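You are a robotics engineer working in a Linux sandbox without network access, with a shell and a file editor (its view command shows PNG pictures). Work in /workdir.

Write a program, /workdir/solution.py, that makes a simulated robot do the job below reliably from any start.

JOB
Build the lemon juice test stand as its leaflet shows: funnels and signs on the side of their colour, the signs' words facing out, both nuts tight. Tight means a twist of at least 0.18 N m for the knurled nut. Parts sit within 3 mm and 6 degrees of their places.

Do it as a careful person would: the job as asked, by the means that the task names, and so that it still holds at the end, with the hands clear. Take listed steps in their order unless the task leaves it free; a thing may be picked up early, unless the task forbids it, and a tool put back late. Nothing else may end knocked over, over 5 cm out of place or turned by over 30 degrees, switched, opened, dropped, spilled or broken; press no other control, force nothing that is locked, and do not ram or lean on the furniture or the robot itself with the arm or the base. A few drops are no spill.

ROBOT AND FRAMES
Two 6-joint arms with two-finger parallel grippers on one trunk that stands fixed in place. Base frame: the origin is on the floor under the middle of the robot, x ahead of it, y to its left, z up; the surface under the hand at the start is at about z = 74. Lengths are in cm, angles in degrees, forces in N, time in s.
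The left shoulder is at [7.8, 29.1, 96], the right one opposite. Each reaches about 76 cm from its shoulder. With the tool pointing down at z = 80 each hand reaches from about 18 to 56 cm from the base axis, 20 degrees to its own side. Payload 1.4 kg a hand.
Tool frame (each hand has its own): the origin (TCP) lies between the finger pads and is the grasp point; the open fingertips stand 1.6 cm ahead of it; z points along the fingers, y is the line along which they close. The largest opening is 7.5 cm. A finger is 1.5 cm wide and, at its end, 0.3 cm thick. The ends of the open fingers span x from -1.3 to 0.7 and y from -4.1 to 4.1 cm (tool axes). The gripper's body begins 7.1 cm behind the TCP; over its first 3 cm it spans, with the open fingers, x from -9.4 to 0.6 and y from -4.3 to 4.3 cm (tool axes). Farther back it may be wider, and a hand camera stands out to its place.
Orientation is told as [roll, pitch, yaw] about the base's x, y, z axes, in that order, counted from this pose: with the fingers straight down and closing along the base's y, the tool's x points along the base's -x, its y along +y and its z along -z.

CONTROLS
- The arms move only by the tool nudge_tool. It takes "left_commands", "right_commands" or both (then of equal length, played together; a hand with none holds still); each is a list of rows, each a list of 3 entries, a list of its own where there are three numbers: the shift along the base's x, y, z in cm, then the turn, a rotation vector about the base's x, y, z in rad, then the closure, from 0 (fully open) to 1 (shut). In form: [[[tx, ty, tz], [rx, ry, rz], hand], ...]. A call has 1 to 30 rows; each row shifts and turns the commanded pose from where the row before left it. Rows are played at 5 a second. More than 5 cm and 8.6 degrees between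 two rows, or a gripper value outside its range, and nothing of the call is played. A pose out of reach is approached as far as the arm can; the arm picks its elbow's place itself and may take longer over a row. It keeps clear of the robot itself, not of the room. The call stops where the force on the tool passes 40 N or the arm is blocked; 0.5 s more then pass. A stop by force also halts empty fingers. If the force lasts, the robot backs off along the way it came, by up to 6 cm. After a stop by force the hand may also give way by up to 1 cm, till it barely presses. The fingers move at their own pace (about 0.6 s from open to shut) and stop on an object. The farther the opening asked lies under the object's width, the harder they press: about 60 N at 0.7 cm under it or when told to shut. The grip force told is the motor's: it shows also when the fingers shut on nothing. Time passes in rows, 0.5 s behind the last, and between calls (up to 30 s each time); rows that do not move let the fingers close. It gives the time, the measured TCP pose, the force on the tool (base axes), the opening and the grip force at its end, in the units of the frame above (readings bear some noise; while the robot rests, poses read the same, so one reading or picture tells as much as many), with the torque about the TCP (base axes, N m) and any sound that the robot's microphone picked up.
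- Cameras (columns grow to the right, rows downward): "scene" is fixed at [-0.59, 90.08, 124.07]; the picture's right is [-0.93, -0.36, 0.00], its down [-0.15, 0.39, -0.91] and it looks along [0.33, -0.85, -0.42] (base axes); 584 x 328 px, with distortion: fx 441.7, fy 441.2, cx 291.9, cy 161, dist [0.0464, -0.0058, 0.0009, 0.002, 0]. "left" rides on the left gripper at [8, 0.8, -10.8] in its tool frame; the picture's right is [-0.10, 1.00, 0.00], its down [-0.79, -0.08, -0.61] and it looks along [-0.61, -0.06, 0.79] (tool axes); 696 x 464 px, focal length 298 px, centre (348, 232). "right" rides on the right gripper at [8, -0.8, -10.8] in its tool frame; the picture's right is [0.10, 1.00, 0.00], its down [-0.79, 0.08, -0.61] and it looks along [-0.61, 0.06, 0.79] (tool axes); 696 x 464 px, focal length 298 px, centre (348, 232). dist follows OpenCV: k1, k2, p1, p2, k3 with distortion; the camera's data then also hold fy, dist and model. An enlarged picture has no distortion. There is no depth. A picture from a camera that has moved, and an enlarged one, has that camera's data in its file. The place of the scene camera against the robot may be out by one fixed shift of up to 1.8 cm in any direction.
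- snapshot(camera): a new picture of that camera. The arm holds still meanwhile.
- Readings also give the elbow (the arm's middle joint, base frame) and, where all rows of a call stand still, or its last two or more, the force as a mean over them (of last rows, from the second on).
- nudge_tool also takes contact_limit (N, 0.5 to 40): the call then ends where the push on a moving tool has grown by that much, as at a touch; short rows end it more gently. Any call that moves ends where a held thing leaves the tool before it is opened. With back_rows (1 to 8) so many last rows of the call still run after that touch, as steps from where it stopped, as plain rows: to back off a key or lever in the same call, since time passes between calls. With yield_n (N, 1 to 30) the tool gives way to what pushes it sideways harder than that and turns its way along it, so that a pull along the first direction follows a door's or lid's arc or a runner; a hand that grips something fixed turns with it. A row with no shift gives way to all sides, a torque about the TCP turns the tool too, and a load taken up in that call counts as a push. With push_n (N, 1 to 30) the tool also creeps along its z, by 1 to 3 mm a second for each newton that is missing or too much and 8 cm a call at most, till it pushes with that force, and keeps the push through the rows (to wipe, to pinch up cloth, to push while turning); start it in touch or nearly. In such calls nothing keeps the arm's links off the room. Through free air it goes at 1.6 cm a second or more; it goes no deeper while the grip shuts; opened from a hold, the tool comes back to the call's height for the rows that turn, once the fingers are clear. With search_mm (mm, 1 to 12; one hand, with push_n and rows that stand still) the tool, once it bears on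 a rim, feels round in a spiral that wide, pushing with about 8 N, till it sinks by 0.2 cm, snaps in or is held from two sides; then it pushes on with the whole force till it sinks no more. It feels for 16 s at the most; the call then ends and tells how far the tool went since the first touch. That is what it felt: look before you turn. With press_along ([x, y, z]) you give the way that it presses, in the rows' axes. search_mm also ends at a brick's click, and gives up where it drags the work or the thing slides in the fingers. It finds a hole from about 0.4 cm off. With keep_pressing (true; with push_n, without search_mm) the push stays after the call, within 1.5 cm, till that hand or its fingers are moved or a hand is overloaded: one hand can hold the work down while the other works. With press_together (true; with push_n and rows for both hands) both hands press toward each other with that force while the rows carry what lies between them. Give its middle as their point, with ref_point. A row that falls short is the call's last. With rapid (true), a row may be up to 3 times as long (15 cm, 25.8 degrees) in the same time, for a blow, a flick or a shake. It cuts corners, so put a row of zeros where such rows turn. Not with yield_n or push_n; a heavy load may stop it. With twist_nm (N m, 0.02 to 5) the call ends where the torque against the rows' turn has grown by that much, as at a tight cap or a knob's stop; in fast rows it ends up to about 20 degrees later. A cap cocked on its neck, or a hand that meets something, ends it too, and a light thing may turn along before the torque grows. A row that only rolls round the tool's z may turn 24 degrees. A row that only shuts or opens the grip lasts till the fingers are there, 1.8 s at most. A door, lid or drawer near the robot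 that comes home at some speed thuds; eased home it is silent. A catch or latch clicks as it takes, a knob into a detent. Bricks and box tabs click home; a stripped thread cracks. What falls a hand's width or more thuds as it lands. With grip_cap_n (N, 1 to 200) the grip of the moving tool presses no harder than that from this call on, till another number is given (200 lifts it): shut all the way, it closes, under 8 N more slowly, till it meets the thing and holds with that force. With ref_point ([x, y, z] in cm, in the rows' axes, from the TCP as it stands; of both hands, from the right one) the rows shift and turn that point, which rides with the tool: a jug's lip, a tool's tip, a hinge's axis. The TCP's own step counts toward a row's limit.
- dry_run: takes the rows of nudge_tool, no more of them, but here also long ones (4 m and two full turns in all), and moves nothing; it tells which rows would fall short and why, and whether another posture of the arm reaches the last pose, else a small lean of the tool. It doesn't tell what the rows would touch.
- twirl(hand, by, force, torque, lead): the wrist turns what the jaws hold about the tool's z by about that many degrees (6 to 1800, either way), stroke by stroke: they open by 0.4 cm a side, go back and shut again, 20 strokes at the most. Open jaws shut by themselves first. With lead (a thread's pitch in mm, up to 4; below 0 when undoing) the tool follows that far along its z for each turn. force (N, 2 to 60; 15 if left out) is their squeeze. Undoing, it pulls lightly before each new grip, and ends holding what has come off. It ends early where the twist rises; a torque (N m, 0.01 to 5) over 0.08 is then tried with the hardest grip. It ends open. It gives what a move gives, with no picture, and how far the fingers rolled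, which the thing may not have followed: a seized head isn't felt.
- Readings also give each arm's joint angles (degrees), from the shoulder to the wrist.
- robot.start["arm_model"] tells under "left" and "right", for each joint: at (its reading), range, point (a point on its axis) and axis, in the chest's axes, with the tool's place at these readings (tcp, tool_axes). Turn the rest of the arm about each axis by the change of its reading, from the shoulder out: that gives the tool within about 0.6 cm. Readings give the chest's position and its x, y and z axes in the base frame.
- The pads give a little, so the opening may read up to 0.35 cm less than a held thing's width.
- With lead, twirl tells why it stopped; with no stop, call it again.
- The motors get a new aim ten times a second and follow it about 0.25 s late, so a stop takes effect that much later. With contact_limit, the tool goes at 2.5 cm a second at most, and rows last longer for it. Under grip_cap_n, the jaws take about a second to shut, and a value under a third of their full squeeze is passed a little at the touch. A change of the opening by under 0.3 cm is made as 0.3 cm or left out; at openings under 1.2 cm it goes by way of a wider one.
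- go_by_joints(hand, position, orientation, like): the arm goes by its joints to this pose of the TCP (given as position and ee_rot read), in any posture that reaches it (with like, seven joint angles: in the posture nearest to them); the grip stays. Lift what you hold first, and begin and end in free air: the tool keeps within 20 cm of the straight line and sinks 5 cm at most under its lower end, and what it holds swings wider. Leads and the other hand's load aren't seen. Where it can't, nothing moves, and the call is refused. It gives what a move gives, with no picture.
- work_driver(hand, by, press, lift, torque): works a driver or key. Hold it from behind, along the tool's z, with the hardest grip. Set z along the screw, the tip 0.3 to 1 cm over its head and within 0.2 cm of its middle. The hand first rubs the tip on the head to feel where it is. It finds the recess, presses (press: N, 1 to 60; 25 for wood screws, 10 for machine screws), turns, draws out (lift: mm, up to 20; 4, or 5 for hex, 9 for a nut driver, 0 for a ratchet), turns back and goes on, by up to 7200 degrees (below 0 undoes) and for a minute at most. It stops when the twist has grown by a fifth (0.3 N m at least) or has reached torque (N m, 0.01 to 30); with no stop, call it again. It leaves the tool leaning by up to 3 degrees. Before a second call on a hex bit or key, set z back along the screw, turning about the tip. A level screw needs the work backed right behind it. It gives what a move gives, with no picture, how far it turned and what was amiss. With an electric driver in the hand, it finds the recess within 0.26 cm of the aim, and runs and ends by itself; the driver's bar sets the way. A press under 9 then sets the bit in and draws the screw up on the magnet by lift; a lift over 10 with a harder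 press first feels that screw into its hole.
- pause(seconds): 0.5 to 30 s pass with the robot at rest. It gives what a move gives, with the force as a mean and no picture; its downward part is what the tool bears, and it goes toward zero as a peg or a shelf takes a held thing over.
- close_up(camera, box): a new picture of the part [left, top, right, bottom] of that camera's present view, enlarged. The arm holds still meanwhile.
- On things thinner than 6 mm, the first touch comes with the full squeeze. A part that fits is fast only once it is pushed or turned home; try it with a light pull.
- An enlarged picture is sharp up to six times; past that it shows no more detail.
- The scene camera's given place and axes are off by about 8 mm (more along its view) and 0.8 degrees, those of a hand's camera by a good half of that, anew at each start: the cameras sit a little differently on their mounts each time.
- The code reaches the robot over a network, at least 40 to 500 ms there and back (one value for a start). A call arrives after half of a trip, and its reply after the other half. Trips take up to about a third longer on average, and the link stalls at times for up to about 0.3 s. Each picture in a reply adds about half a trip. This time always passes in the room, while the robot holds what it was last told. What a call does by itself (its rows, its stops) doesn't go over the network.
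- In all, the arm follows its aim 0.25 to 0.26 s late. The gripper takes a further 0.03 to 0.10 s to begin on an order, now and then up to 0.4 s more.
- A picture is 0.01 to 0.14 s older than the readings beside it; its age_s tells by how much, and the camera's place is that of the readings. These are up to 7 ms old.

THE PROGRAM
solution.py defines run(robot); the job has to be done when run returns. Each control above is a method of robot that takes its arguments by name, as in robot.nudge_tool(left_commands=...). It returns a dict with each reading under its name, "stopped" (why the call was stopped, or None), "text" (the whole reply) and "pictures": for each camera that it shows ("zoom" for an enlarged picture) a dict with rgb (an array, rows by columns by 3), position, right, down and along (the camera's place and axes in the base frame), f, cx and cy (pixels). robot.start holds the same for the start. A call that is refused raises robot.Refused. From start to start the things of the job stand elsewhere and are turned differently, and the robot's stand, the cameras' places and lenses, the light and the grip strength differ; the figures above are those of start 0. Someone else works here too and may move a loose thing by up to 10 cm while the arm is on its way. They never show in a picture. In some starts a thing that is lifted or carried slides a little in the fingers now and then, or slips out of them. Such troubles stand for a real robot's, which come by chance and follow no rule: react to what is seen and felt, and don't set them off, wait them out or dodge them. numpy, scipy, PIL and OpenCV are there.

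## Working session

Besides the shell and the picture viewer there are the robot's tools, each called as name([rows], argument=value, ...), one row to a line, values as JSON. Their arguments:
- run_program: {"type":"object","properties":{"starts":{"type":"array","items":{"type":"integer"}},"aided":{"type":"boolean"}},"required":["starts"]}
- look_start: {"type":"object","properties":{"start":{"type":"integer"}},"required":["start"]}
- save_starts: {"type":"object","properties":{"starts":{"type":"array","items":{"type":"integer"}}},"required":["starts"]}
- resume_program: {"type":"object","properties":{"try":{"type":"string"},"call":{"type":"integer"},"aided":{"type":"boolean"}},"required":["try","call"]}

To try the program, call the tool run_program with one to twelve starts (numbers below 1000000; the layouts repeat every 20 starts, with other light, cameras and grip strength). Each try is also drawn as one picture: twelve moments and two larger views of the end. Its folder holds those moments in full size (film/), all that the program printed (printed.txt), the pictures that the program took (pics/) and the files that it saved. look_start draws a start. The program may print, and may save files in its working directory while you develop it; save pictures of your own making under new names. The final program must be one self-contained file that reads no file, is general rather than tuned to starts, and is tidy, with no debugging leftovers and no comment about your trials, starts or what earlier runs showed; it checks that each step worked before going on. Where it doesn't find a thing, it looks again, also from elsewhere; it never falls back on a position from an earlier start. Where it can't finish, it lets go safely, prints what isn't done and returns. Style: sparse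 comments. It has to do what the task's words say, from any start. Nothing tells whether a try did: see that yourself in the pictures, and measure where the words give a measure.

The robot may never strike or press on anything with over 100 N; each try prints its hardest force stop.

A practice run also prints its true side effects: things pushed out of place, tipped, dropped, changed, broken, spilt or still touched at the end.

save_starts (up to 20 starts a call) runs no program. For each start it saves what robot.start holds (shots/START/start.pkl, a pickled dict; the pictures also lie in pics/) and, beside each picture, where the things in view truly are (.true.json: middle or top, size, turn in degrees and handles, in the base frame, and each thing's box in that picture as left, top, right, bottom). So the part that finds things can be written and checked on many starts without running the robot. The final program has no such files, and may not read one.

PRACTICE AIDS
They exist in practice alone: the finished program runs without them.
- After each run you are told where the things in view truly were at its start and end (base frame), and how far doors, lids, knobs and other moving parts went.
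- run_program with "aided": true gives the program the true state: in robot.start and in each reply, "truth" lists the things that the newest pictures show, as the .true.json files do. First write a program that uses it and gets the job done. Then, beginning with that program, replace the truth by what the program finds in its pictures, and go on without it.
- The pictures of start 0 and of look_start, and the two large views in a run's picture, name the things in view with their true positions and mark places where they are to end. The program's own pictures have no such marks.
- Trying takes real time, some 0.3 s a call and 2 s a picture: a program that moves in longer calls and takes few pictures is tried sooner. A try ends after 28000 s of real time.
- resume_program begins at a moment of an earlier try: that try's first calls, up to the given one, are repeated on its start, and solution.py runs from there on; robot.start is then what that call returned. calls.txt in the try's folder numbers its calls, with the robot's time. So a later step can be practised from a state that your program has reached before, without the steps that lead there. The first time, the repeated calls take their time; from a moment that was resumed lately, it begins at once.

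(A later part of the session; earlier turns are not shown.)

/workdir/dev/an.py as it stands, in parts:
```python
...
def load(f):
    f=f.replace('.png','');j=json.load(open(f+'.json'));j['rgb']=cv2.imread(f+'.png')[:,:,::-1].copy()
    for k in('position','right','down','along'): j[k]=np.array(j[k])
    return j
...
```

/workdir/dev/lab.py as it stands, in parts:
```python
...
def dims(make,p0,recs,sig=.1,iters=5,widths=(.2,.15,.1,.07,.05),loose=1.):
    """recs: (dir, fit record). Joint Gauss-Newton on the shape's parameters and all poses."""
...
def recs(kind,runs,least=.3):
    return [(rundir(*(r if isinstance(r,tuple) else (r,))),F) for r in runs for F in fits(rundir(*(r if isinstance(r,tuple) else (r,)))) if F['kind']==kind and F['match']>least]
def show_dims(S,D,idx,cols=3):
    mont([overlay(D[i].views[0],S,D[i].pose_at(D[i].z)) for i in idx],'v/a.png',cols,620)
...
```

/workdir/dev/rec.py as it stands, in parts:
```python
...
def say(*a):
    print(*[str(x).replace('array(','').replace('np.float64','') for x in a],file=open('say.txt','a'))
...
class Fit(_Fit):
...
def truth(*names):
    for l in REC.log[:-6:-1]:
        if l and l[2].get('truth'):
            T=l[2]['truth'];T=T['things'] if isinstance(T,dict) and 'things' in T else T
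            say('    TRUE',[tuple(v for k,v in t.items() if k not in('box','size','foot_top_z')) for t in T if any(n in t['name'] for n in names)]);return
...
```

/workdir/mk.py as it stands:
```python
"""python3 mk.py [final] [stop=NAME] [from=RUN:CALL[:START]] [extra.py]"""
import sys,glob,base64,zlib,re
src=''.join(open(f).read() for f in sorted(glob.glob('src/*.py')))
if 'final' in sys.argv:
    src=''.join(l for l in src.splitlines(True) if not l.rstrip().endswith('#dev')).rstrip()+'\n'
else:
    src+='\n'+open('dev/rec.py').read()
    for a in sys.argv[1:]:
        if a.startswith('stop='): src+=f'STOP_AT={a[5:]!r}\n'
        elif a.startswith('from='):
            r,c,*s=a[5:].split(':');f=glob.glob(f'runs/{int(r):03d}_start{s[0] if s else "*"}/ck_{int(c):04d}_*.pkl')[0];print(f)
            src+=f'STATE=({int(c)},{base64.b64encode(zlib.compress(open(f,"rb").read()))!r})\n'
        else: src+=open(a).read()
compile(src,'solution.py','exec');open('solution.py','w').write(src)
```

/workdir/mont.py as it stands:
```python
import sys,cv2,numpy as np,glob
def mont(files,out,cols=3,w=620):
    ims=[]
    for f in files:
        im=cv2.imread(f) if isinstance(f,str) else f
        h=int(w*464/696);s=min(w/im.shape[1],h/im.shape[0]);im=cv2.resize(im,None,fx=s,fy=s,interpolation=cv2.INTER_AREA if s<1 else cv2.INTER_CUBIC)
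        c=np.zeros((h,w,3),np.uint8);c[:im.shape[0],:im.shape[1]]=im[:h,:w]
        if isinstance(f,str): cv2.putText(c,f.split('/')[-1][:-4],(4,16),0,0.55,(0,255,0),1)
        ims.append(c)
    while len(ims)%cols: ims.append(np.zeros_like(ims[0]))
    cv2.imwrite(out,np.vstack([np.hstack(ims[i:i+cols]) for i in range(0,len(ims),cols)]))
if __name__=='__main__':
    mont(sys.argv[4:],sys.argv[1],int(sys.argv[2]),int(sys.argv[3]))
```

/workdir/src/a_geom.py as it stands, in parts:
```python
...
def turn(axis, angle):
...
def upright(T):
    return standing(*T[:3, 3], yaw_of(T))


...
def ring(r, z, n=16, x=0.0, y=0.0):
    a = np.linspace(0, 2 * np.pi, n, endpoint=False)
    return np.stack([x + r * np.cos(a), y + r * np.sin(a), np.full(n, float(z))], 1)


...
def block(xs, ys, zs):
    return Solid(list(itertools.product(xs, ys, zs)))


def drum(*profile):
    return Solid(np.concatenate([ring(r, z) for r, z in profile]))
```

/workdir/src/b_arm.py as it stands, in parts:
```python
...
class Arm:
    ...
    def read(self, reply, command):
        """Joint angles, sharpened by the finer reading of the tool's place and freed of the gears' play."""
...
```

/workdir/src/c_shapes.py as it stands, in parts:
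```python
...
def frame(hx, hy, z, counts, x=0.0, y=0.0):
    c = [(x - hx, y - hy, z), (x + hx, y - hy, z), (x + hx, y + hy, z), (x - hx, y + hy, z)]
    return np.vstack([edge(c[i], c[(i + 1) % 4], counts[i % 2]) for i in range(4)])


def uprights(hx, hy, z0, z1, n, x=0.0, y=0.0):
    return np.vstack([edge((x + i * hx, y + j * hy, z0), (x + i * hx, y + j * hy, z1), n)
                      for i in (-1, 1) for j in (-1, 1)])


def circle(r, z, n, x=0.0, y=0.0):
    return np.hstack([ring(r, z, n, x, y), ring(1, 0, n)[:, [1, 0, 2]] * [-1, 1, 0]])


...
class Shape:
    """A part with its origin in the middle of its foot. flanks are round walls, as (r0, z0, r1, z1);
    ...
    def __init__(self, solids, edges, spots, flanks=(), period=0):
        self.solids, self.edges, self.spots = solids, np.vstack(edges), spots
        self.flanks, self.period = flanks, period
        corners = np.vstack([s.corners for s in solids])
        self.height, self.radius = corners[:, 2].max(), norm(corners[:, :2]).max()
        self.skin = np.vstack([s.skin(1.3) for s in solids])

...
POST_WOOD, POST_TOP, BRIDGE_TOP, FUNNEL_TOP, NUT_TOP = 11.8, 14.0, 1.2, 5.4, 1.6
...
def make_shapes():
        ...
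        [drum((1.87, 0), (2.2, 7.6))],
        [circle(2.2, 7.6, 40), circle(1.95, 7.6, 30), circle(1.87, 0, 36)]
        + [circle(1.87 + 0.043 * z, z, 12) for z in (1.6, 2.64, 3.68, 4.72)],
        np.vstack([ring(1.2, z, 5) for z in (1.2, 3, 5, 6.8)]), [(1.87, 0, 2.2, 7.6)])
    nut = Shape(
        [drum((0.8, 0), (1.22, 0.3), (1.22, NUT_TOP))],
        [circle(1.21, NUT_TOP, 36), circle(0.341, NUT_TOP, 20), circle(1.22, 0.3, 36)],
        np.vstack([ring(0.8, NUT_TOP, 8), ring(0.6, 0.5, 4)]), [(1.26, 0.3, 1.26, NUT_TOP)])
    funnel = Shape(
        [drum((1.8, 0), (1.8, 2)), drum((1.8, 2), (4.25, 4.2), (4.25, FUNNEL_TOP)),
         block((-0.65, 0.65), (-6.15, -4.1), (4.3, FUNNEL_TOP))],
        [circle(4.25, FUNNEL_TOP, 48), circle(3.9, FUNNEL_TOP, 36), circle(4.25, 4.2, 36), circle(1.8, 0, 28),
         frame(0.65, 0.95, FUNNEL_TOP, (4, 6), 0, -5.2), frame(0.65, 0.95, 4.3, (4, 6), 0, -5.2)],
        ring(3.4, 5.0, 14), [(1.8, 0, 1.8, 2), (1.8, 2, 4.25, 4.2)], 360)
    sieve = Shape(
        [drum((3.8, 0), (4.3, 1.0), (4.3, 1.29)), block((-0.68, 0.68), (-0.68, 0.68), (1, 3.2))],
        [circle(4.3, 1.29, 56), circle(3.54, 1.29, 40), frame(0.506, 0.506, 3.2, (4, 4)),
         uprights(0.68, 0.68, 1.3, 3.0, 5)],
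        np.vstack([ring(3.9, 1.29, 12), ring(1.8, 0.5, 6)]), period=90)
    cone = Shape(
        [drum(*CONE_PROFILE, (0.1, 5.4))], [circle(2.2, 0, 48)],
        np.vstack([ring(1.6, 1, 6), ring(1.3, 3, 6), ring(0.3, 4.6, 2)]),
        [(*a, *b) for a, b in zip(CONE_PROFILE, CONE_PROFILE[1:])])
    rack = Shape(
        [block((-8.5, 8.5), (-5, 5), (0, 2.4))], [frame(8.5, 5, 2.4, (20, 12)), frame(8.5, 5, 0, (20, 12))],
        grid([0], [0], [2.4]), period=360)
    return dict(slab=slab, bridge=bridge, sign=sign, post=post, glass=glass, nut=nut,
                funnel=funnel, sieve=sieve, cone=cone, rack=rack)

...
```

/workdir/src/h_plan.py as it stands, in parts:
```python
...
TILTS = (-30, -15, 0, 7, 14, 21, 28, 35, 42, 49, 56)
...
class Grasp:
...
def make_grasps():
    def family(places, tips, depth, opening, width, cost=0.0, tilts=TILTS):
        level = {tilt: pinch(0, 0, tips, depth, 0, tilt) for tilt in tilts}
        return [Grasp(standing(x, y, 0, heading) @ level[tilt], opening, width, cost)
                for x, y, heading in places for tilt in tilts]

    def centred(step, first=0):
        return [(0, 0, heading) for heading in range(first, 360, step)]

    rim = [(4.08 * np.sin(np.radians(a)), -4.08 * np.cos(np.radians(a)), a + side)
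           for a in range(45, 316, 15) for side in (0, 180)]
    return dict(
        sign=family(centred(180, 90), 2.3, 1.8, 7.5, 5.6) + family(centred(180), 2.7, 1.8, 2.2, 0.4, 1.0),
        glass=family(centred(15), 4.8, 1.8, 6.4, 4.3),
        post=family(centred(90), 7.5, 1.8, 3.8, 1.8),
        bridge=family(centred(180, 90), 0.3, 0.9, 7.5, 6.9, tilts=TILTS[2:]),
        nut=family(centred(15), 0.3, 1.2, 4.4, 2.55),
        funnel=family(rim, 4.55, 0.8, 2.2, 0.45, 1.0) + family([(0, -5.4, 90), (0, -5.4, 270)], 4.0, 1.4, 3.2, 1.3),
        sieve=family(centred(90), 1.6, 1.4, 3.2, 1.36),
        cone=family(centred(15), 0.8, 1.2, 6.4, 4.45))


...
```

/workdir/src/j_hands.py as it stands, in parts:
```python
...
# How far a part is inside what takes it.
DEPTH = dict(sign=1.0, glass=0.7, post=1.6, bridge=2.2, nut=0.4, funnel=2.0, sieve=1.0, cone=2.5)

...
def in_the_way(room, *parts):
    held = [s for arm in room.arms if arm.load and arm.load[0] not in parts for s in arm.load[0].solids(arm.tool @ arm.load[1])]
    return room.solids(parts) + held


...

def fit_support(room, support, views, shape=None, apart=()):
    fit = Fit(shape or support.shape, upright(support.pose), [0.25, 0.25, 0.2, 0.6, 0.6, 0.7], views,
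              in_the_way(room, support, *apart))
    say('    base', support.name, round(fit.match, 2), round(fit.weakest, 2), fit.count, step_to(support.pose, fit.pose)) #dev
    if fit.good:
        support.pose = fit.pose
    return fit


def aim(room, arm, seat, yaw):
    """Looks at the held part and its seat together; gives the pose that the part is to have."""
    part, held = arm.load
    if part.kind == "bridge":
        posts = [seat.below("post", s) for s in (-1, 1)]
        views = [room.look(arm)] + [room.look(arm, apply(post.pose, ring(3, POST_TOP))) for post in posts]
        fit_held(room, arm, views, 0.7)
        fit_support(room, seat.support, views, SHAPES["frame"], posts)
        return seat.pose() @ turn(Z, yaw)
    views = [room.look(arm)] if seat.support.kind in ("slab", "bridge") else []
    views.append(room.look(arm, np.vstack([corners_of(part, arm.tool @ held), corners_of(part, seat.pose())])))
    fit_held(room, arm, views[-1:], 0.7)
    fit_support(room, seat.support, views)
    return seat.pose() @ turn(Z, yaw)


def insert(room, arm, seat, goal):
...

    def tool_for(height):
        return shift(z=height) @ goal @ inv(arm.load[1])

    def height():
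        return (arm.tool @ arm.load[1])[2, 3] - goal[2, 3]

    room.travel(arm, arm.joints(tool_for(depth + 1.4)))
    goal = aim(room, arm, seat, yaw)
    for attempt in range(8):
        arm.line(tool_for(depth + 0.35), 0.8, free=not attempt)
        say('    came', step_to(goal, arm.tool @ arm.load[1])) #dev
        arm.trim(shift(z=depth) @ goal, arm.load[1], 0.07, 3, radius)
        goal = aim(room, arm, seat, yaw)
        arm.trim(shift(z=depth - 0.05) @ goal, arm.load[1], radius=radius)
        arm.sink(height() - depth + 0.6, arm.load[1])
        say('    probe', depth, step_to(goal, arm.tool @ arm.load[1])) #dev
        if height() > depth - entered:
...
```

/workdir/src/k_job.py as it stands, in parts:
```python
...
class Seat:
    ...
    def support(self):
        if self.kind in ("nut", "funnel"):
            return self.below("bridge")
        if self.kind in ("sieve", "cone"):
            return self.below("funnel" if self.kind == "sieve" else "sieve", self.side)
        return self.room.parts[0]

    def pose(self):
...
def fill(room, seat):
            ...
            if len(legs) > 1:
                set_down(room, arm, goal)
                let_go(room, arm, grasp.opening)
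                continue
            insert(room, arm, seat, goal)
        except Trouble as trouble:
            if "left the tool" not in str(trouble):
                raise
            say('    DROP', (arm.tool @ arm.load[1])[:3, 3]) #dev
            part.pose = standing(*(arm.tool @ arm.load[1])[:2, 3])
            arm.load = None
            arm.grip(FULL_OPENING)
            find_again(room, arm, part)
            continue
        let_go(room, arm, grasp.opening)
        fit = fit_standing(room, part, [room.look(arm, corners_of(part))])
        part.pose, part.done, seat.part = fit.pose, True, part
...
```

View /workdir/v/a.png

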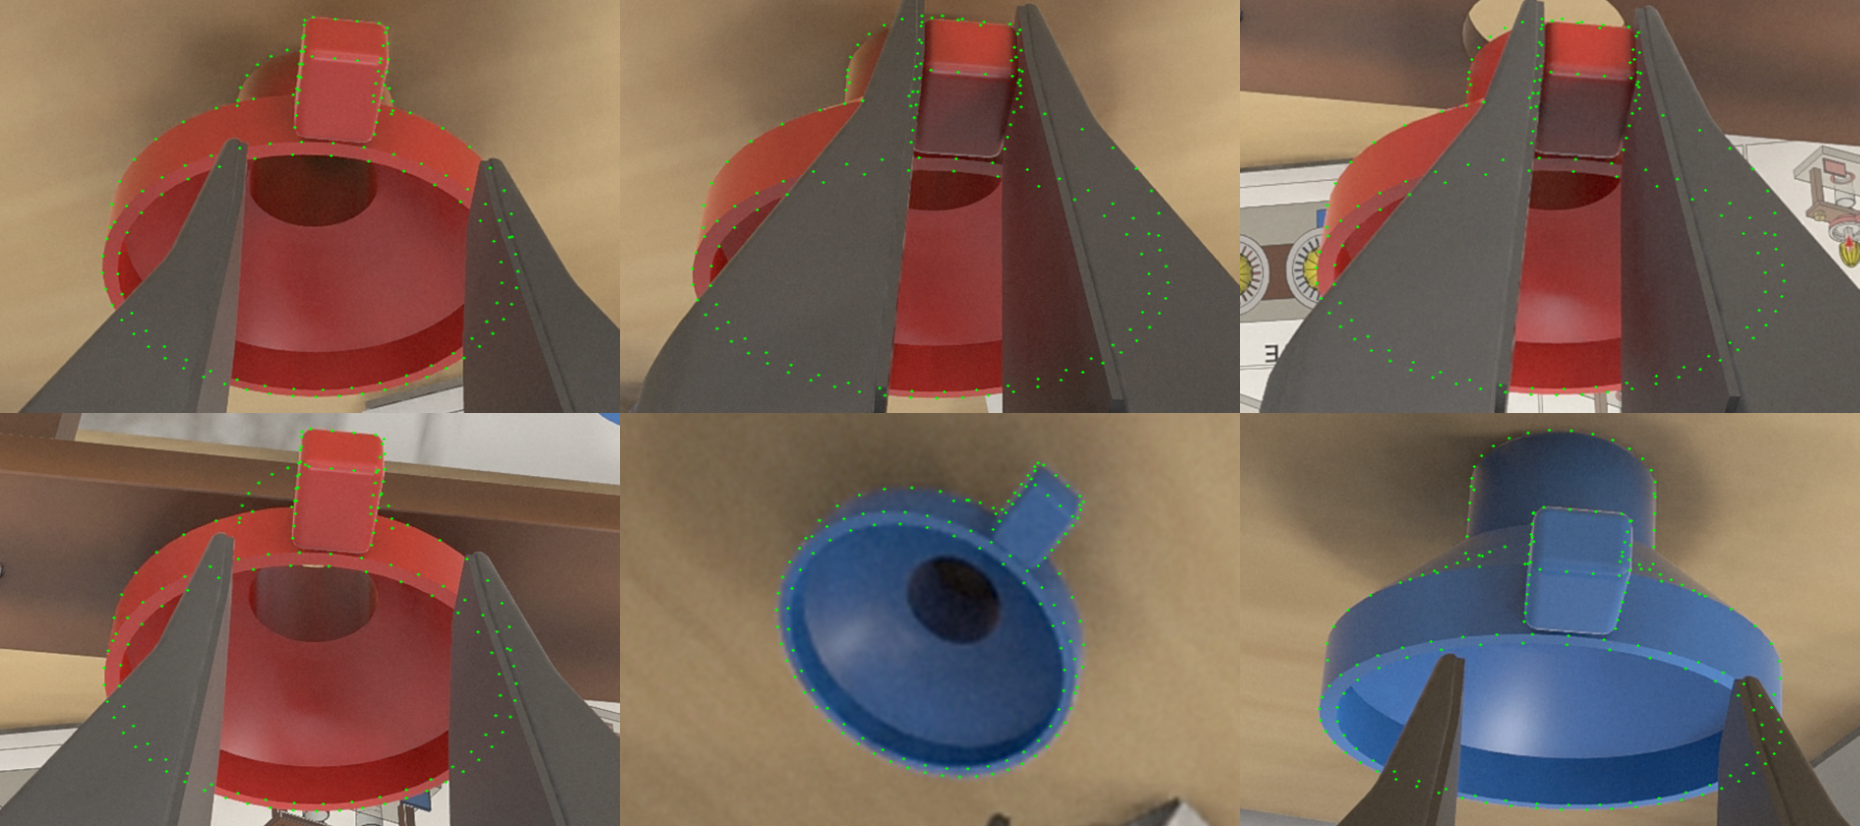

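```bash
cd /workdir && cat > /tmp/d4.py <<'E'
exec(open('/workdir/dev/lab.py').read())
def sieve(R,Ri,H,zf,rb,p,pt,zc):
    return Shape([drum((3.8,0),(3.8,1)),drum((4.25,1.0),(4.25,1.27)),block((-.62,.62),(-.62,.62),(1,3.0))],
      [circle(R,H,56),circle(Ri,H,40),circle(R,zf,40),circle(rb,0,36),frame(pt,pt,3.2,(5,5)),frame(p,p,zc,(5,5)),uprights(p,p,1.3,2.95,6)],None,period=90)
R=recs('sieve',[31],.45);print(len(R),[F['views'][-1]['call'] for d,F in R])
S,D=dims(sieve,dict(R=4.3,Ri=3.54,H=1.29,zf=1.0,rb=3.85,p=.66,pt=.5,zc=3.03),R,sig=.1,widths=(.2,.15,.1,.07,.05))
show_dims(S,D,[0,1,3,9,11,13])
E
python3 /tmp/d4.py
```

```text
17 [267, 273, 275, 278, 281, 290, 294, 297, 300, 305, 307, 310, 316, 328, 334, 346, 350]
{'R': (4.298, 0.006), 'Ri': (3.54, 0.006), 'H': (1.306, 0.004), 'zf': (1.0, 0.006), 'rb': (3.776, 0.01), 'p': (0.664, 0.003), 'pt': (0.503, 0.003), 'zc': (3.002, 0.005)} [0.75 0.78 0.72 0.74 0.75 0.8  0.8  0.72 0.76 0.75 0.72 0.73 0.77 0.82 0.74 0.82 0.81]
```

View /workdir/v/a.png

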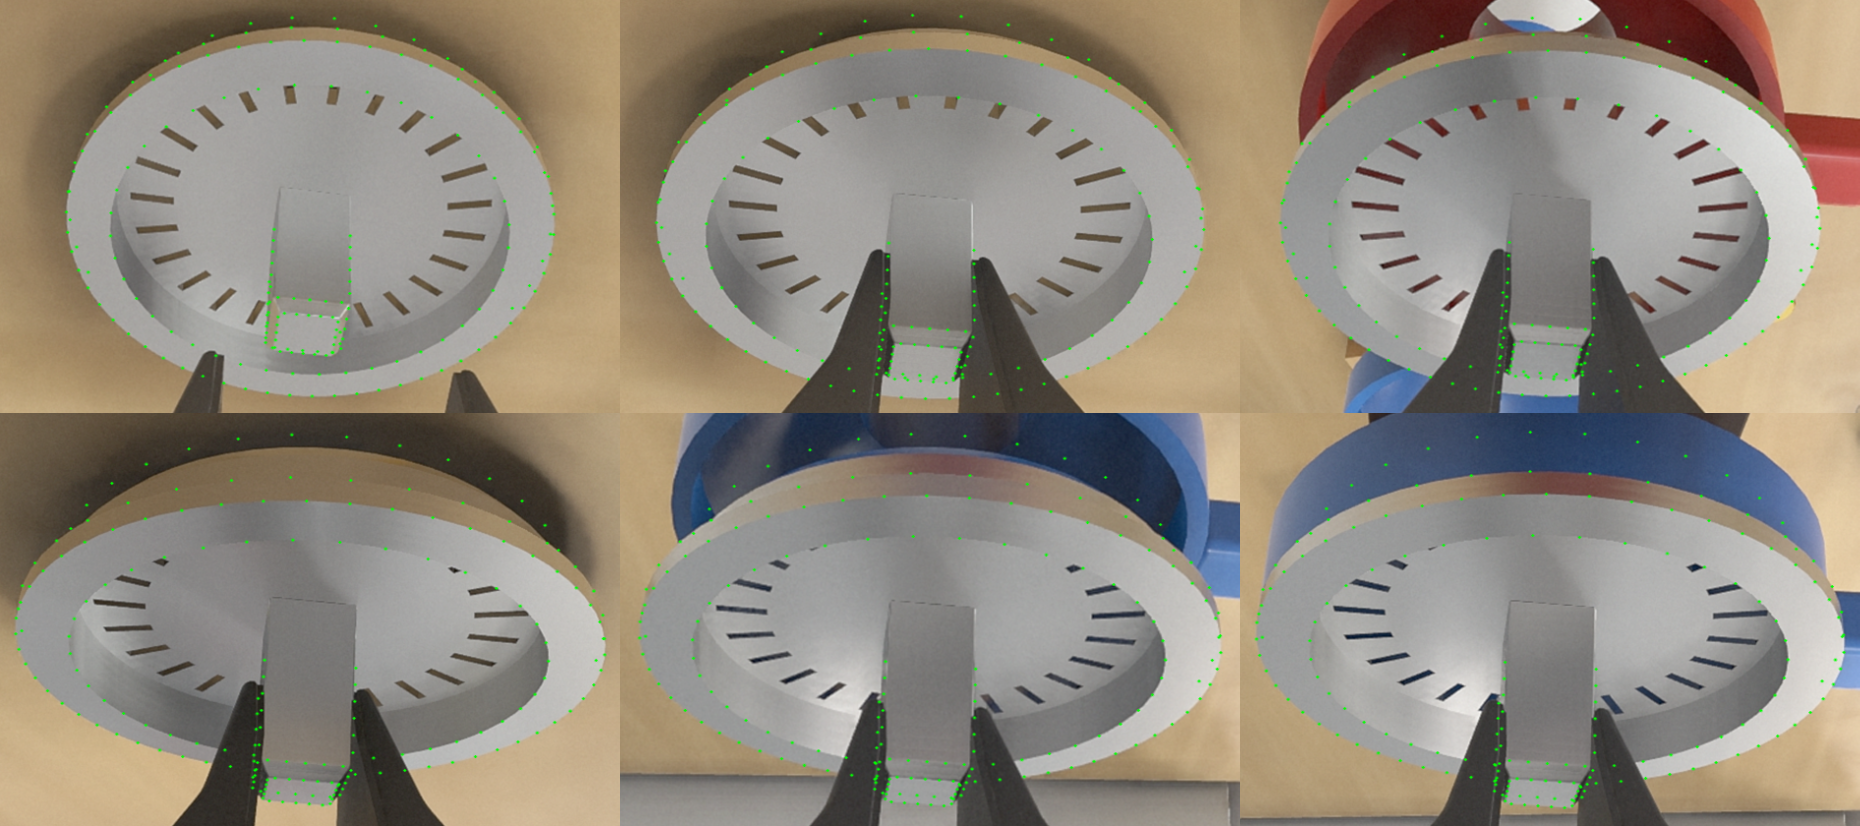

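```bash
cd /workdir && sed -i 's/rb=3.85/rb=3.4/; s/drum((3.8,0),(3.8,1))/drum((3.3,0),(3.7,1))/; s/^show_dims.*//' /tmp/d4.py && python3 /tmp/d4.py | tail -1 && python3 - <<'E'
p='/workdir/src/c_shapes.py';s=open(p).read()
a=s.index("    funnel = Shape(");b=s.index("    cone = Shape(")
s=s[:a]+'''    funnel = Shape(
        [drum((1.83, 0), (1.83, 2.34)), drum((1.83, 2.34), (4.25, 4.19), (4.25, FUNNEL_TOP)),
         block((-0.7, 0.7), (-6.1, -4.1), (4.34, 5.33))],
        [circle(4.25, FUNNEL_TOP, 56), circle(3.935, FUNNEL_TOP, 40), circle(4.25, 4.19, 40), circle(1.83, 0, 32),
         frame(0.697, 0.95, 5.33, (4, 6), 0, -5.15), frame(0.697, 0.95, 4.34, (4, 6), 0, -5.15),
         uprights(0.697, 0, 4.34, 5.33, 2, 0, -6.1)],
        ring(3.4, 5.0, 14), [(1.83, 0, 1.83, 2.34), (1.83, 2.34, 4.25, 4.19)], 360)
    sieve = Shape(
        [drum((3.4, 0), (3.8, 1)), drum((4.3, 1.0), (4.3, 1.3)), block((-0.66, 0.66), (-0.66, 0.66), (1, 3.0))],
        [circle(4.3, 1.3, 56), circle(3.54, 1.3, 40), circle(4.3, 1.0, 30), frame(0.503, 0.503, 3.2, (4, 4)),
         frame(0.664, 0.664, 3.0, (3, 3)), uprights(0.664, 0.664, 1.3, 3.0, 6)],
        np.vstack([ring(3.9, 1.3, 12), ring(1.8, 0.5, 6)]), period=90)
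'''+s[b:]
s=s.replace("self.height, self.radius = corners[:, 2].max()","self.height, self.radius = self.edges[:, 2].max()") if 0 else s
open(p,'w').write(s)
p='/workdir/src/j_hands.py';s=open(p).read()
s=s.replace("funnel=2.0, sieve=1.0","funnel=2.4, sieve=1.0")
s=s.replace('''def fit_support(room, support, views, shape=None, apart=()):
    fit = Fit(shape or support.shape, upright(support.pose), [0.25, 0.25, 0.2, 0.6, 0.6, 0.7], views,
              in_the_way(room, support, *apart))''','''def fit_support(room, support, views, shape=None, apart=(), looseness=1.0):
    guess = upright(support.pose) if looseness >= 1 else support.pose
    fit = Fit(shape or support.shape, guess, np.array([0.25, 0.25, 0.2, 0.6, 0.6, 0.7]) * looseness, views,
              in_the_way(room, support, *apart))''')
s=s.replace("def aim(room, arm, seat, yaw):","def aim(room, arm, seat, yaw, looseness=0.4):").replace('SHAPES["frame"], posts)','SHAPES["frame"], posts, looseness)').replace("    fit_support(room, seat.support, views)\n    return seat.pose() @ turn(Z, yaw)","    fit_support(room, seat.support, views, looseness=looseness)\n    return seat.pose() @ turn(Z, yaw)")
s=s.replace("    goal = aim(room, arm, seat, yaw)\n    for attempt","    goal = aim(room, arm, seat, yaw, 1.0)\n    for attempt")
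open(p,'w').write(s)
p='/workdir/src/h_plan.py';s=open(p).read()
s=s.replace('''    def family(places, tips, depth, opening, width, cost=0.0, tilts=TILTS):
''','''    def family(places, tips, depth, opening, width, cost=0.0, tilts=TILTS, best=None):
''').replace("opening, width, cost)\n                for x, y","opening, width, cost + (best is not None) * max(0, (best or 0) - tilt) / 10)\n                for x, y")
s=s.replace("4.0, 1.4, 3.2, 1.3),","4.0, 1.4, 3.2, 1.4, best=35),")
open(p,'w').write(s)
p='/workdir/src/k_job.py';s=open(p).read()
s=s.replace("say('    DROP', (arm.tool @ arm.load[1])[:3, 3]) #dev","say('    DROP', (arm.tool @ arm.load[1])[:3, 3]); truth(part.kind) #dev")
open(p,'w').write(s)
E
cat > dev/n3.py <<'E'
_build=build
def build(room):
    room.seats=[s for s in room.seats if s.kind!='cone']
    _build(room)
E
python3 mk.py dev/n3.py
```

```text
{'R': (4.3, 0.007), 'Ri': (3.541, 0.006), 'H': (1.302, 0.004), 'zf': (0.996, 0.006), 'rb': (3.558, 0.011), 'p': (0.665, 0.003), 'pt': (0.502, 0.003), 'zc': (2.999, 0.005)} [0.76 0.8  0.75 0.77 0.77 0.81 0.8  0.75 0.8  0.79 0.77 0.78 0.8  0.82 0.79 0.82 0.81]
```

run_program(starts=[1,2,4,6,14,17], aided=true)

```text
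start 1: the program ran to its end; ended at 145 s after 77 calls; force stops 0; side effects: jt sign red is still touched; picture: runs/032_start1/film.png
truly, at the start (base frame, cm): marble slab middle [44.3, -4.1, 75.1], turned -87.0 degrees; funnel bridge middle [28.2, -7.0, 74.6], turned -89.0 degrees; square post middle [49.5, 25.7, 81.4], turned -102.0 degrees; test glass middle [56.4, -1.3, 77.8], turned 109.0 degrees; blue sign middle [42.1, 19.1, 77.7], turned -102.0 degrees; blue funnel middle [55.5, -44.3, 76.7], turned 89.0 degrees; pip sieve middle [38.8, -25.3, 75.6], turned -91.0 degrees; reamer cone middle [25.4, -30.7, 76.7], turned -48.0 degrees; square post middle [47.9, 18.7, 81.4], turned -102.0 degrees; test glass middle [48.9, 37.4, 77.8], turned -65.0 degrees; red sign middle [44.0, 27.7, 77.7], turned -102.0 degrees; red funnel middle [50.8, -26.5, 76.7], turned 85.0 degrees; pip sieve middle [41.3, -38.9, 75.6], turned -85.0 degrees; reamer cone middle [28.9, -43.0, 76.7], turned -43.0 degrees; knurled nut middle [55.3, 7.1, 74.8], turned 172.0 degrees; knurled nut middle [33.4, 12.8, 74.8], turned 47.0 degrees
truly, at the end (base frame, cm): marble slab middle [44.3, -4.1, 75.1], turned -87.0 degrees; funnel bridge middle [28.2, -7.0, 74.6], turned -89.0 degrees; square post middle [49.5, 25.7, 81.4], turned -102.0 degrees; test glass middle [56.4, -1.3, 77.8], turned 109.0 degrees; blue sign middle [42.1, 19.1, 77.7], turned -102.0 degrees; blue funnel middle [55.5, -44.3, 76.7], turned 89.0 degrees; pip sieve middle [38.8, -25.3, 75.6], turned -91.0 degrees; reamer cone middle [25.4, -30.7, 76.7], turned -48.0 degrees; square post middle [47.9, 18.7, 81.4], turned -102.0 degrees; test glass middle [48.9, 37.4, 77.8], turned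 -65.0 degrees; red sign middle [40.7, -15.2, 77.5], turned -87.0 degrees; red funnel middle [50.8, -26.5, 76.7], turned 85.0 degrees; pip sieve middle [41.3, -38.9, 75.6], turned -85.0 degrees; reamer cone middle [28.9, -43.0, 76.7], turned -43.0 degrees; knurled nut middle [55.3, 7.1, 74.8], turned 172.0 degrees; knurled nut middle [33.4, 12.8, 74.8], turned 47.0 degrees
n self.send([self.rest])
           ~~~~~~~~~^^^^^^^^^^^^^
  File "solution.py", line 280, in send
    return send({self: commands}, **options)
  File "solution.py", line 417, in send
    reply = first.robot.nudge_tool(**rows, **options)
  File "solution.py", line 1801, in f
    try: r=getattr(s._r,name)(**kw)
           ~~~~~~~~~~~~~~~~~~^^^^^^
           ~~~~~~~~~~~~^^
Refused: row 1 steps farther than a row can; nothing moved

start 2: the program ran to its end; ended at 1321 s after 713 calls; force stops 0; side effects: jt sieve1 is still touched; picture: runs/032_start2/film.png
truly, at the start (base frame, cm): marble slab middle [47.9, 8.8, 75.1], turned -94.0 degrees; funnel bridge middle [32.6, 8.6, 74.6], turned -101.0 degrees; square post middle [49.1, 39.5, 81.4], turned -84.0 degrees; test glass middle [22.8, 22.5, 77.8], turned 170.0 degrees; blue sign middle [44.2, 31.0, 77.7], turned -84.0 degrees; blue funnel middle [63.2, -26.7, 76.7], turned 7.0 degrees; pip sieve middle [39.8, -14.0, 75.6], turned -93.0 degrees; reamer cone middle [29.8, -19.7, 76.7], turned 104.0 degrees; square post middle [49.9, 32.4, 81.4], turned -84.0 degrees; test glass middle [59.0, 50.7, 77.8], turned 119.0 degrees; red sign middle [43.2, 39.7, 77.7], turned -84.0 degrees; red funnel middle [51.6, -12.6, 76.7], turned -93.0 degrees; pip sieve middle [40.3, -30.5, 75.6], turned 64.0 degrees; reamer cone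 middle [26.3, -28.1, 76.7], turned -52.0 degrees; knurled nut middle [22.8, 14.8, 74.8], turned -20.0 degrees; knurled nut middle [30.6, 26.9, 74.8], turned -155.0 degrees
truly, at the end (base frame, cm): marble slab middle [47.9, 8.8, 75.1], turned -94.0 degrees; funnel bridge middle [48.9, 8.6, 87.0], turned -94.0 degrees; square post middle [49.8, 21.2, 81.6], turned -96.0 degrees; test glass middle [48.5, 3.6, 79.3], turned -165.0 degrees; blue sign middle [44.5, 19.8, 77.5], turned -94.0 degrees; blue funnel middle [48.4, 13.8, 87.9], turned -90.0 degrees; pip sieve middle [48.7, 3.3, 91.2], turned -2.0 degrees; reamer cone middle [29.8, -19.7, 76.7], turned 104.0 degrees; square post middle [48.1, -3.7, 81.6], turned -97.0 degrees; test glass middle [49.2, 13.9, 79.3], turned 85.0 degrees; red sign middle [43.0, -1.8, 77.5], turned -94.0 degrees; red funnel middle [47.7, 3.4, 87.9], turned -94.0 degrees; pip sieve middle [40.2, -30.7, 78.2], turned 65.0 degrees; knurled nut middle [48.1, -3.7, 88.4], turned -74.0 degrees; knurled nut middle [49.8, 21.2, 88.4], turned -89.0 degrees; post holder middle [46.8, 35.6, 75.2], turned -84.0 degrees
ill(room, seat)
    ~~~~^^^^^^^^^^^^
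  File "solution.py", line 1750, in fill
    set_down(room, arm, goal)
    ~~~~~~~~^^^^^^^^^^^^^^^^^
  File "solution.py", line 1611, in set_down
    room.travel(arm, arm.joints(shift(z=2.5) @ pose @ inv(held)))
    ~~~~~~~~~~~^^^^^^^^^^^^^^^^^^^^^^^^^^^^^^^^^^^^^^^^^^^^^^^^^^
  File "solution.py", line 875, in travel
    reply = arm.follow(self.route(arm, goal), 2.4 if arm.load else 3.0)
                       ~~~~~~~~~~^^^^^^^^^^^
  File "solution.py", line 871, in route
    raise NoWay("no free way for the arm")
<run_path>.NoWay: no free way for the arm

start 4: the program ran to its end; ended at 501 s after 253 calls; force stops 0; side effects: jt post1 is still touched; picture: runs/032_start4/film.png
truly, at the start (base frame, cm): marble slab middle [50.4, 0.3, 75.1], turned -88.0 degrees; funnel bridge middle [34.8, 7.8, 74.6], turned -79.0 degrees; square post middle [56.1, 37.6, 81.4], turned -88.0 degrees; test glass middle [40.4, 38.7, 77.8], turned 7.0 degrees; blue sign middle [50.6, 29.3, 77.7], turned -88.0 degrees; blue funnel middle [60.9, -40.3, 76.7], turned 150.0 degrees; pip sieve middle [36.3, -16.1, 75.6], turned -70.0 degrees; reamer cone middle [25.4, -11.9, 76.7], turned -121.0 degrees; square post middle [56.4, 30.4, 81.4], turned -88.0 degrees; test glass middle [28.2, 39.3, 77.8], turned 68.0 degrees; red sign middle [50.2, 38.1, 77.7], turned -88.0 degrees; red funnel middle [49.3, -21.5, 76.7], turned -84.0 degrees; pip sieve middle [41.3, -35.0, 75.6], turned 161.0 degrees; reamer cone middle [25.7, -29.8, 76.7], turned -123.0 degrees; knurled nut middle [39.2, 31.6, 74.8], turned 21.0 degrees; knurled nut middle [23.2, -1.8, 74.8], turned -147.0 degrees
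truly, at the end (base frame, cm): marble slab middle [50.4, 0.3, 75.1], turned -88.0 degrees; funnel bridge middle [34.8, 7.8, 74.6], turned -79.0 degrees; square post middle [56.1, 37.6, 81.4], turned -88.0 degrees; test glass middle [40.4, 38.7, 77.8], turned 7.0 degrees; blue sign middle [45.7, 10.8, 77.5], turned -88.0 degrees; blue funnel middle [60.9, -40.3, 76.7], turned 150.0 degrees; pip sieve middle [36.3, -16.1, 75.6], turned -70.0 degrees; reamer cone middle [25.4, -11.9, 76.7], turned -121.0 degrees; square post middle [51.8, -12.2, 81.6], turned -178.0 degrees; test glass middle [28.2, 39.3, 77.8], turned 68.0 degrees; red sign middle [46.6, -10.6, 77.5], turned -88.0 degrees; red funnel middle [49.3, -21.5, 76.7], turned -84.0 degrees; pip sieve middle [41.3, -35.0, 75.6], turned 161.0 degrees; reamer cone middle [25.7, -29.8, 76.7], turned -123.0 degrees; knurled nut middle [23.2, -1.8, 74.8], turned -147.0 degrees; leaflet middle [70.1, -2.0, 87.3], turned -93.0 degrees
n self.send([self.rest])
           ~~~~~~~~~^^^^^^^^^^^^^
  File "solution.py", line 280, in send
    return send({self: commands}, **options)
  File "solution.py", line 417, in send
    reply = first.robot.nudge_tool(**rows, **options)
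  File "solution.py", line 1801, in f
    try: r=getattr(s._r,name)(**kw)
           ~~~~~~~~~~~~~~~~~~^^^^^^
           ~~~~~~~~~~~~^^
Refused: row 1 steps farther than a row can; nothing moved

start 6: the program ran to its end; ended at 148 s after 74 calls; force stops 0; side effects: jt sign red is still touched; picture: runs/032_start6/film.png
truly, at the start (base frame, cm): marble slab middle [47.3, -4.6, 75.1], turned -95.0 degrees; funnel bridge middle [32.9, -5.1, 74.6], turned -99.0 degrees; square post middle [55.6, 24.4, 81.4], turned -103.0 degrees; test glass middle [23.8, 6.8, 77.8], turned 177.0 degrees; blue sign middle [48.1, 17.9, 77.7], turned -103.0 degrees; blue funnel middle [51.6, -39.6, 76.7], turned -171.0 degrees; pip sieve middle [34.2, -29.4, 75.6], turned -32.0 degrees; reamer cone middle [22.3, -10.5, 76.7], turned 155.0 degrees; square post middle [54.0, 17.4, 81.4], turned -103.0 degrees; test glass middle [31.9, 26.6, 77.8], turned -8.0 degrees; red sign middle [50.1, 26.5, 77.7], turned -103.0 degrees; red funnel middle [51.5, -27.2, 76.7], turned -93.0 degrees; pip sieve middle [28.2, -47.7, 75.6], turned -142.0 degrees; reamer cone middle [40.0, -40.9, 76.7], turned 64.0 degrees; knurled nut middle [38.0, 17.3, 74.8], turned -160.0 degrees; knurled nut middle [28.3, 18.2, 74.8], turned 131.0 degrees
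truly, at the end (base frame, cm): marble slab middle [47.3, -4.6, 75.1], turned -95.0 degrees; funnel bridge middle [32.9, -5.1, 74.6], turned -99.0 degrees; square post middle [55.6, 24.4, 81.4], turned -103.0 degrees; blue sign middle [48.1, 17.9, 77.7], turned -103.0 degrees; blue funnel middle [51.6, -39.6, 76.7], turned -171.0 degrees; pip sieve middle [34.2, -29.4, 75.6], turned -32.0 degrees; reamer cone middle [22.3, -10.5, 76.7], turned 155.0 degrees; square post middle [54.0, 17.4, 81.4], turned -103.0 degrees; test glass middle [31.9, 26.6, 77.8], turned -8.0 degrees; red sign middle [42.2, -15.0, 77.5], turned -95.0 degrees; red funnel middle [51.5, -27.2, 76.7], turned -93.0 degrees; pip sieve middle [28.2, -47.7, 75.6], turned -142.0 degrees; reamer cone middle [40.0, -40.9, 76.7], turned 64.0 degrees; leaflet middle [70.3, -15.6, 87.3], turned -87.0 degrees; post holder middle [52.1, 21.5, 75.2], turned -103.0 degrees
n self.send([self.rest])
           ~~~~~~~~~^^^^^^^^^^^^^
  File "solution.py", line 280, in send
    return send({self: commands}, **options)
  File "solution.py", line 417, in send
    reply = first.robot.nudge_tool(**rows, **options)
  File "solution.py", line 1801, in f
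    try: r=getattr(s._r,name)(**kw)
           ~~~~~~~~~~~~~~~~~~^^^^^^
           ~~~~~~~~~~~~^^
Refused: row 1 steps farther than a row can; nothing moved

start 14: the program ran to its end; ended at 333 s after 208 calls; force stops 0; side effects: jt post1 is still touched; picture: runs/032_start14/film.png
truly, at the start (base frame, cm): marble slab middle [41.5, -2.4, 75.1], turned -91.0 degrees; funnel bridge middle [30.5, -3.7, 74.6], turned -90.0 degrees; square post middle [51.6, 30.0, 81.4], turned -99.0 degrees; test glass middle [26.0, 15.2, 77.8], turned -179.0 degrees; blue sign middle [44.6, 23.1, 77.7], turned -99.0 degrees; blue funnel middle [61.3, -40.5, 76.7], turned 179.0 degrees; pip sieve middle [34.5, -25.9, 75.6], turned -113.0 degrees; reamer cone middle [54.2, -5.6, 76.7], turned 87.0 degrees; square post middle [50.5, 22.9, 81.4], turned -99.0 degrees; test glass middle [29.4, 34.8, 77.8], turned -97.0 degrees; red sign middle [46.1, 31.8, 77.7], turned -99.0 degrees; red funnel middle [50.6, -26.9, 76.7], turned 89.0 degrees; pip sieve middle [33.4, -46.8, 75.6], turned 117.0 degrees; reamer cone middle [22.9, -10.4, 76.7], turned -73.0 degrees; knurled nut middle [29.5, 22.9, 74.8], turned -105.0 degrees; knurled nut middle [44.5, 44.1, 74.8], turned -76.0 degrees
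truly, at the end (base frame, cm): marble slab middle [41.5, -2.4, 75.1], turned -91.0 degrees; funnel bridge middle [30.5, -3.7, 74.6], turned -90.0 degrees; square post middle [51.6, 30.0, 81.4], turned -100.0 degrees; test glass middle [42.4, -7.6, 79.3], turned 178.0 degrees; blue sign middle [37.6, 8.5, 77.5], turned -91.0 degrees; blue funnel middle [61.3, -40.5, 76.7], turned 179.0 degrees; pip sieve middle [34.5, -25.9, 75.6], turned -113.0 degrees; reamer cone middle [54.2, -5.6, 76.7], turned 87.0 degrees; square post middle [42.2, -15.0, 81.6], turned 178.0 degrees; test glass middle [42.6, 2.9, 79.3], turned -144.0 degrees; red sign middle [37.1, -13.1, 77.5], turned -92.0 degrees; red funnel middle [50.6, -26.9, 76.7], turned 89.0 degrees; pip sieve middle [33.4, -46.8, 75.6], turned 117.0 degrees; reamer cone middle [22.9, -10.4, 76.7], turned -73.0 degrees; knurled nut middle [29.5, 22.9, 74.8], turned -105.0 degrees; knurled nut middle [44.5, 44.1, 74.8], turned -76.0 degrees
n self.send([self.rest])
           ~~~~~~~~~^^^^^^^^^^^^^
  File "solution.py", line 280, in send
    return send({self: commands}, **options)
  File "solution.py", line 417, in send
    reply = first.robot.nudge_tool(**rows, **options)
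  File "solution.py", line 1801, in f
    try: r=getattr(s._r,name)(**kw)
           ~~~~~~~~~~~~~~~~~~^^^^^^
           ~~~~~~~~~~~~^^
Refused: row 1 steps farther than a row can; nothing moved

start 17: the program ran to its end; ended at 284 s after 186 calls; force stops 0; side effects: jt sign red is still touched; picture: runs/032_start17/film.png
truly, at the start (base frame, cm): marble slab middle [51.7, -1.5, 75.1], turned -95.0 degrees; funnel bridge middle [33.4, -1.1, 74.6], turned 76.0 degrees; square post middle [53.3, 29.4, 81.4], turned -94.0 degrees; test glass middle [57.8, 41.5, 77.8], turned 97.0 degrees; blue sign middle [46.9, 21.8, 77.7], turned -94.0 degrees; blue funnel middle [57.2, -36.8, 76.7], turned -97.0 degrees; pip sieve middle [40.0, -26.0, 75.6], turned -72.0 degrees; reamer cone middle [29.6, -21.2, 76.7], turned -116.0 degrees; square post middle [52.8, 22.2, 81.4], turned -94.0 degrees; test glass middle [30.6, 31.3, 77.8], turned -173.0 degrees; red sign middle [47.6, 30.6, 77.7], turned -94.0 degrees; red funnel middle [55.6, -24.0, 76.7], turned -106.0 degrees; pip sieve middle [41.4, -43.9, 75.6], turned -159.0 degrees; reamer cone middle [55.2, -48.5, 76.7], turned 119.0 degrees; knurled nut middle [41.0, 17.3, 74.8], turned 141.0 degrees; knurled nut middle [63.9, 39.2, 74.8], turned 81.0 degrees
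truly, at the end (base frame, cm): marble slab middle [51.7, -1.5, 75.1], turned -95.0 degrees; funnel bridge middle [33.4, -1.1, 74.6], turned 76.0 degrees; square post middle [53.3, 29.4, 81.4], turned -94.0 degrees; test glass middle [57.8, 41.5, 77.8], turned 97.0 degrees; blue sign middle [46.9, 21.8, 77.7], turned -94.0 degrees; blue funnel middle [57.2, -36.8, 76.7], turned -97.0 degrees; pip sieve middle [40.0, -26.0, 75.6], turned -72.0 degrees; reamer cone middle [29.6, -21.2, 76.7], turned -116.0 degrees; square post middle [52.8, 22.2, 81.4], turned -94.0 degrees; red sign middle [46.5, -12.0, 79.2], turned -95.0 degrees; red funnel middle [55.6, -24.0, 76.7], turned -106.0 degrees; pip sieve middle [41.4, -43.9, 75.6], turned -159.0 degrees; reamer cone middle [55.2, -48.5, 76.7], turned 119.0 degrees; knurled nut middle [41.0, 17.3, 74.8], turned 141.0 degrees; knurled nut middle [63.9, 39.2, 74.8], turned 81.0 degrees; leaflet middle [78.0, -9.8, 87.3], turned -83.0 degrees
Traceback (most recent call last):
  File "solution.py", line 1849, in run
    else: _run(r)
          ~~~~^^^
  File "solution.py", line 1785, in run
    build(room)
    ~~~~~^^^^^^
  File "solution.py", line 1868, in build
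    _build(room)
    ~~~~~~^^^^^^
  File "solution.py", line 1773, in build
    fill(room, seat)
    ~~~~^^^^^^^^^^^^
  File "solution.py", line 1753, in fill
    insert(room, arm, seat, goal)
    ~~~~~~^^^^^^^^^^^^^^^^^^^^^^^
  File "solution.py", line 1606, in insert
    raise Trouble(f"the {part.name} does not go in")
<run_path>.Trouble: the red sign does not go in
```

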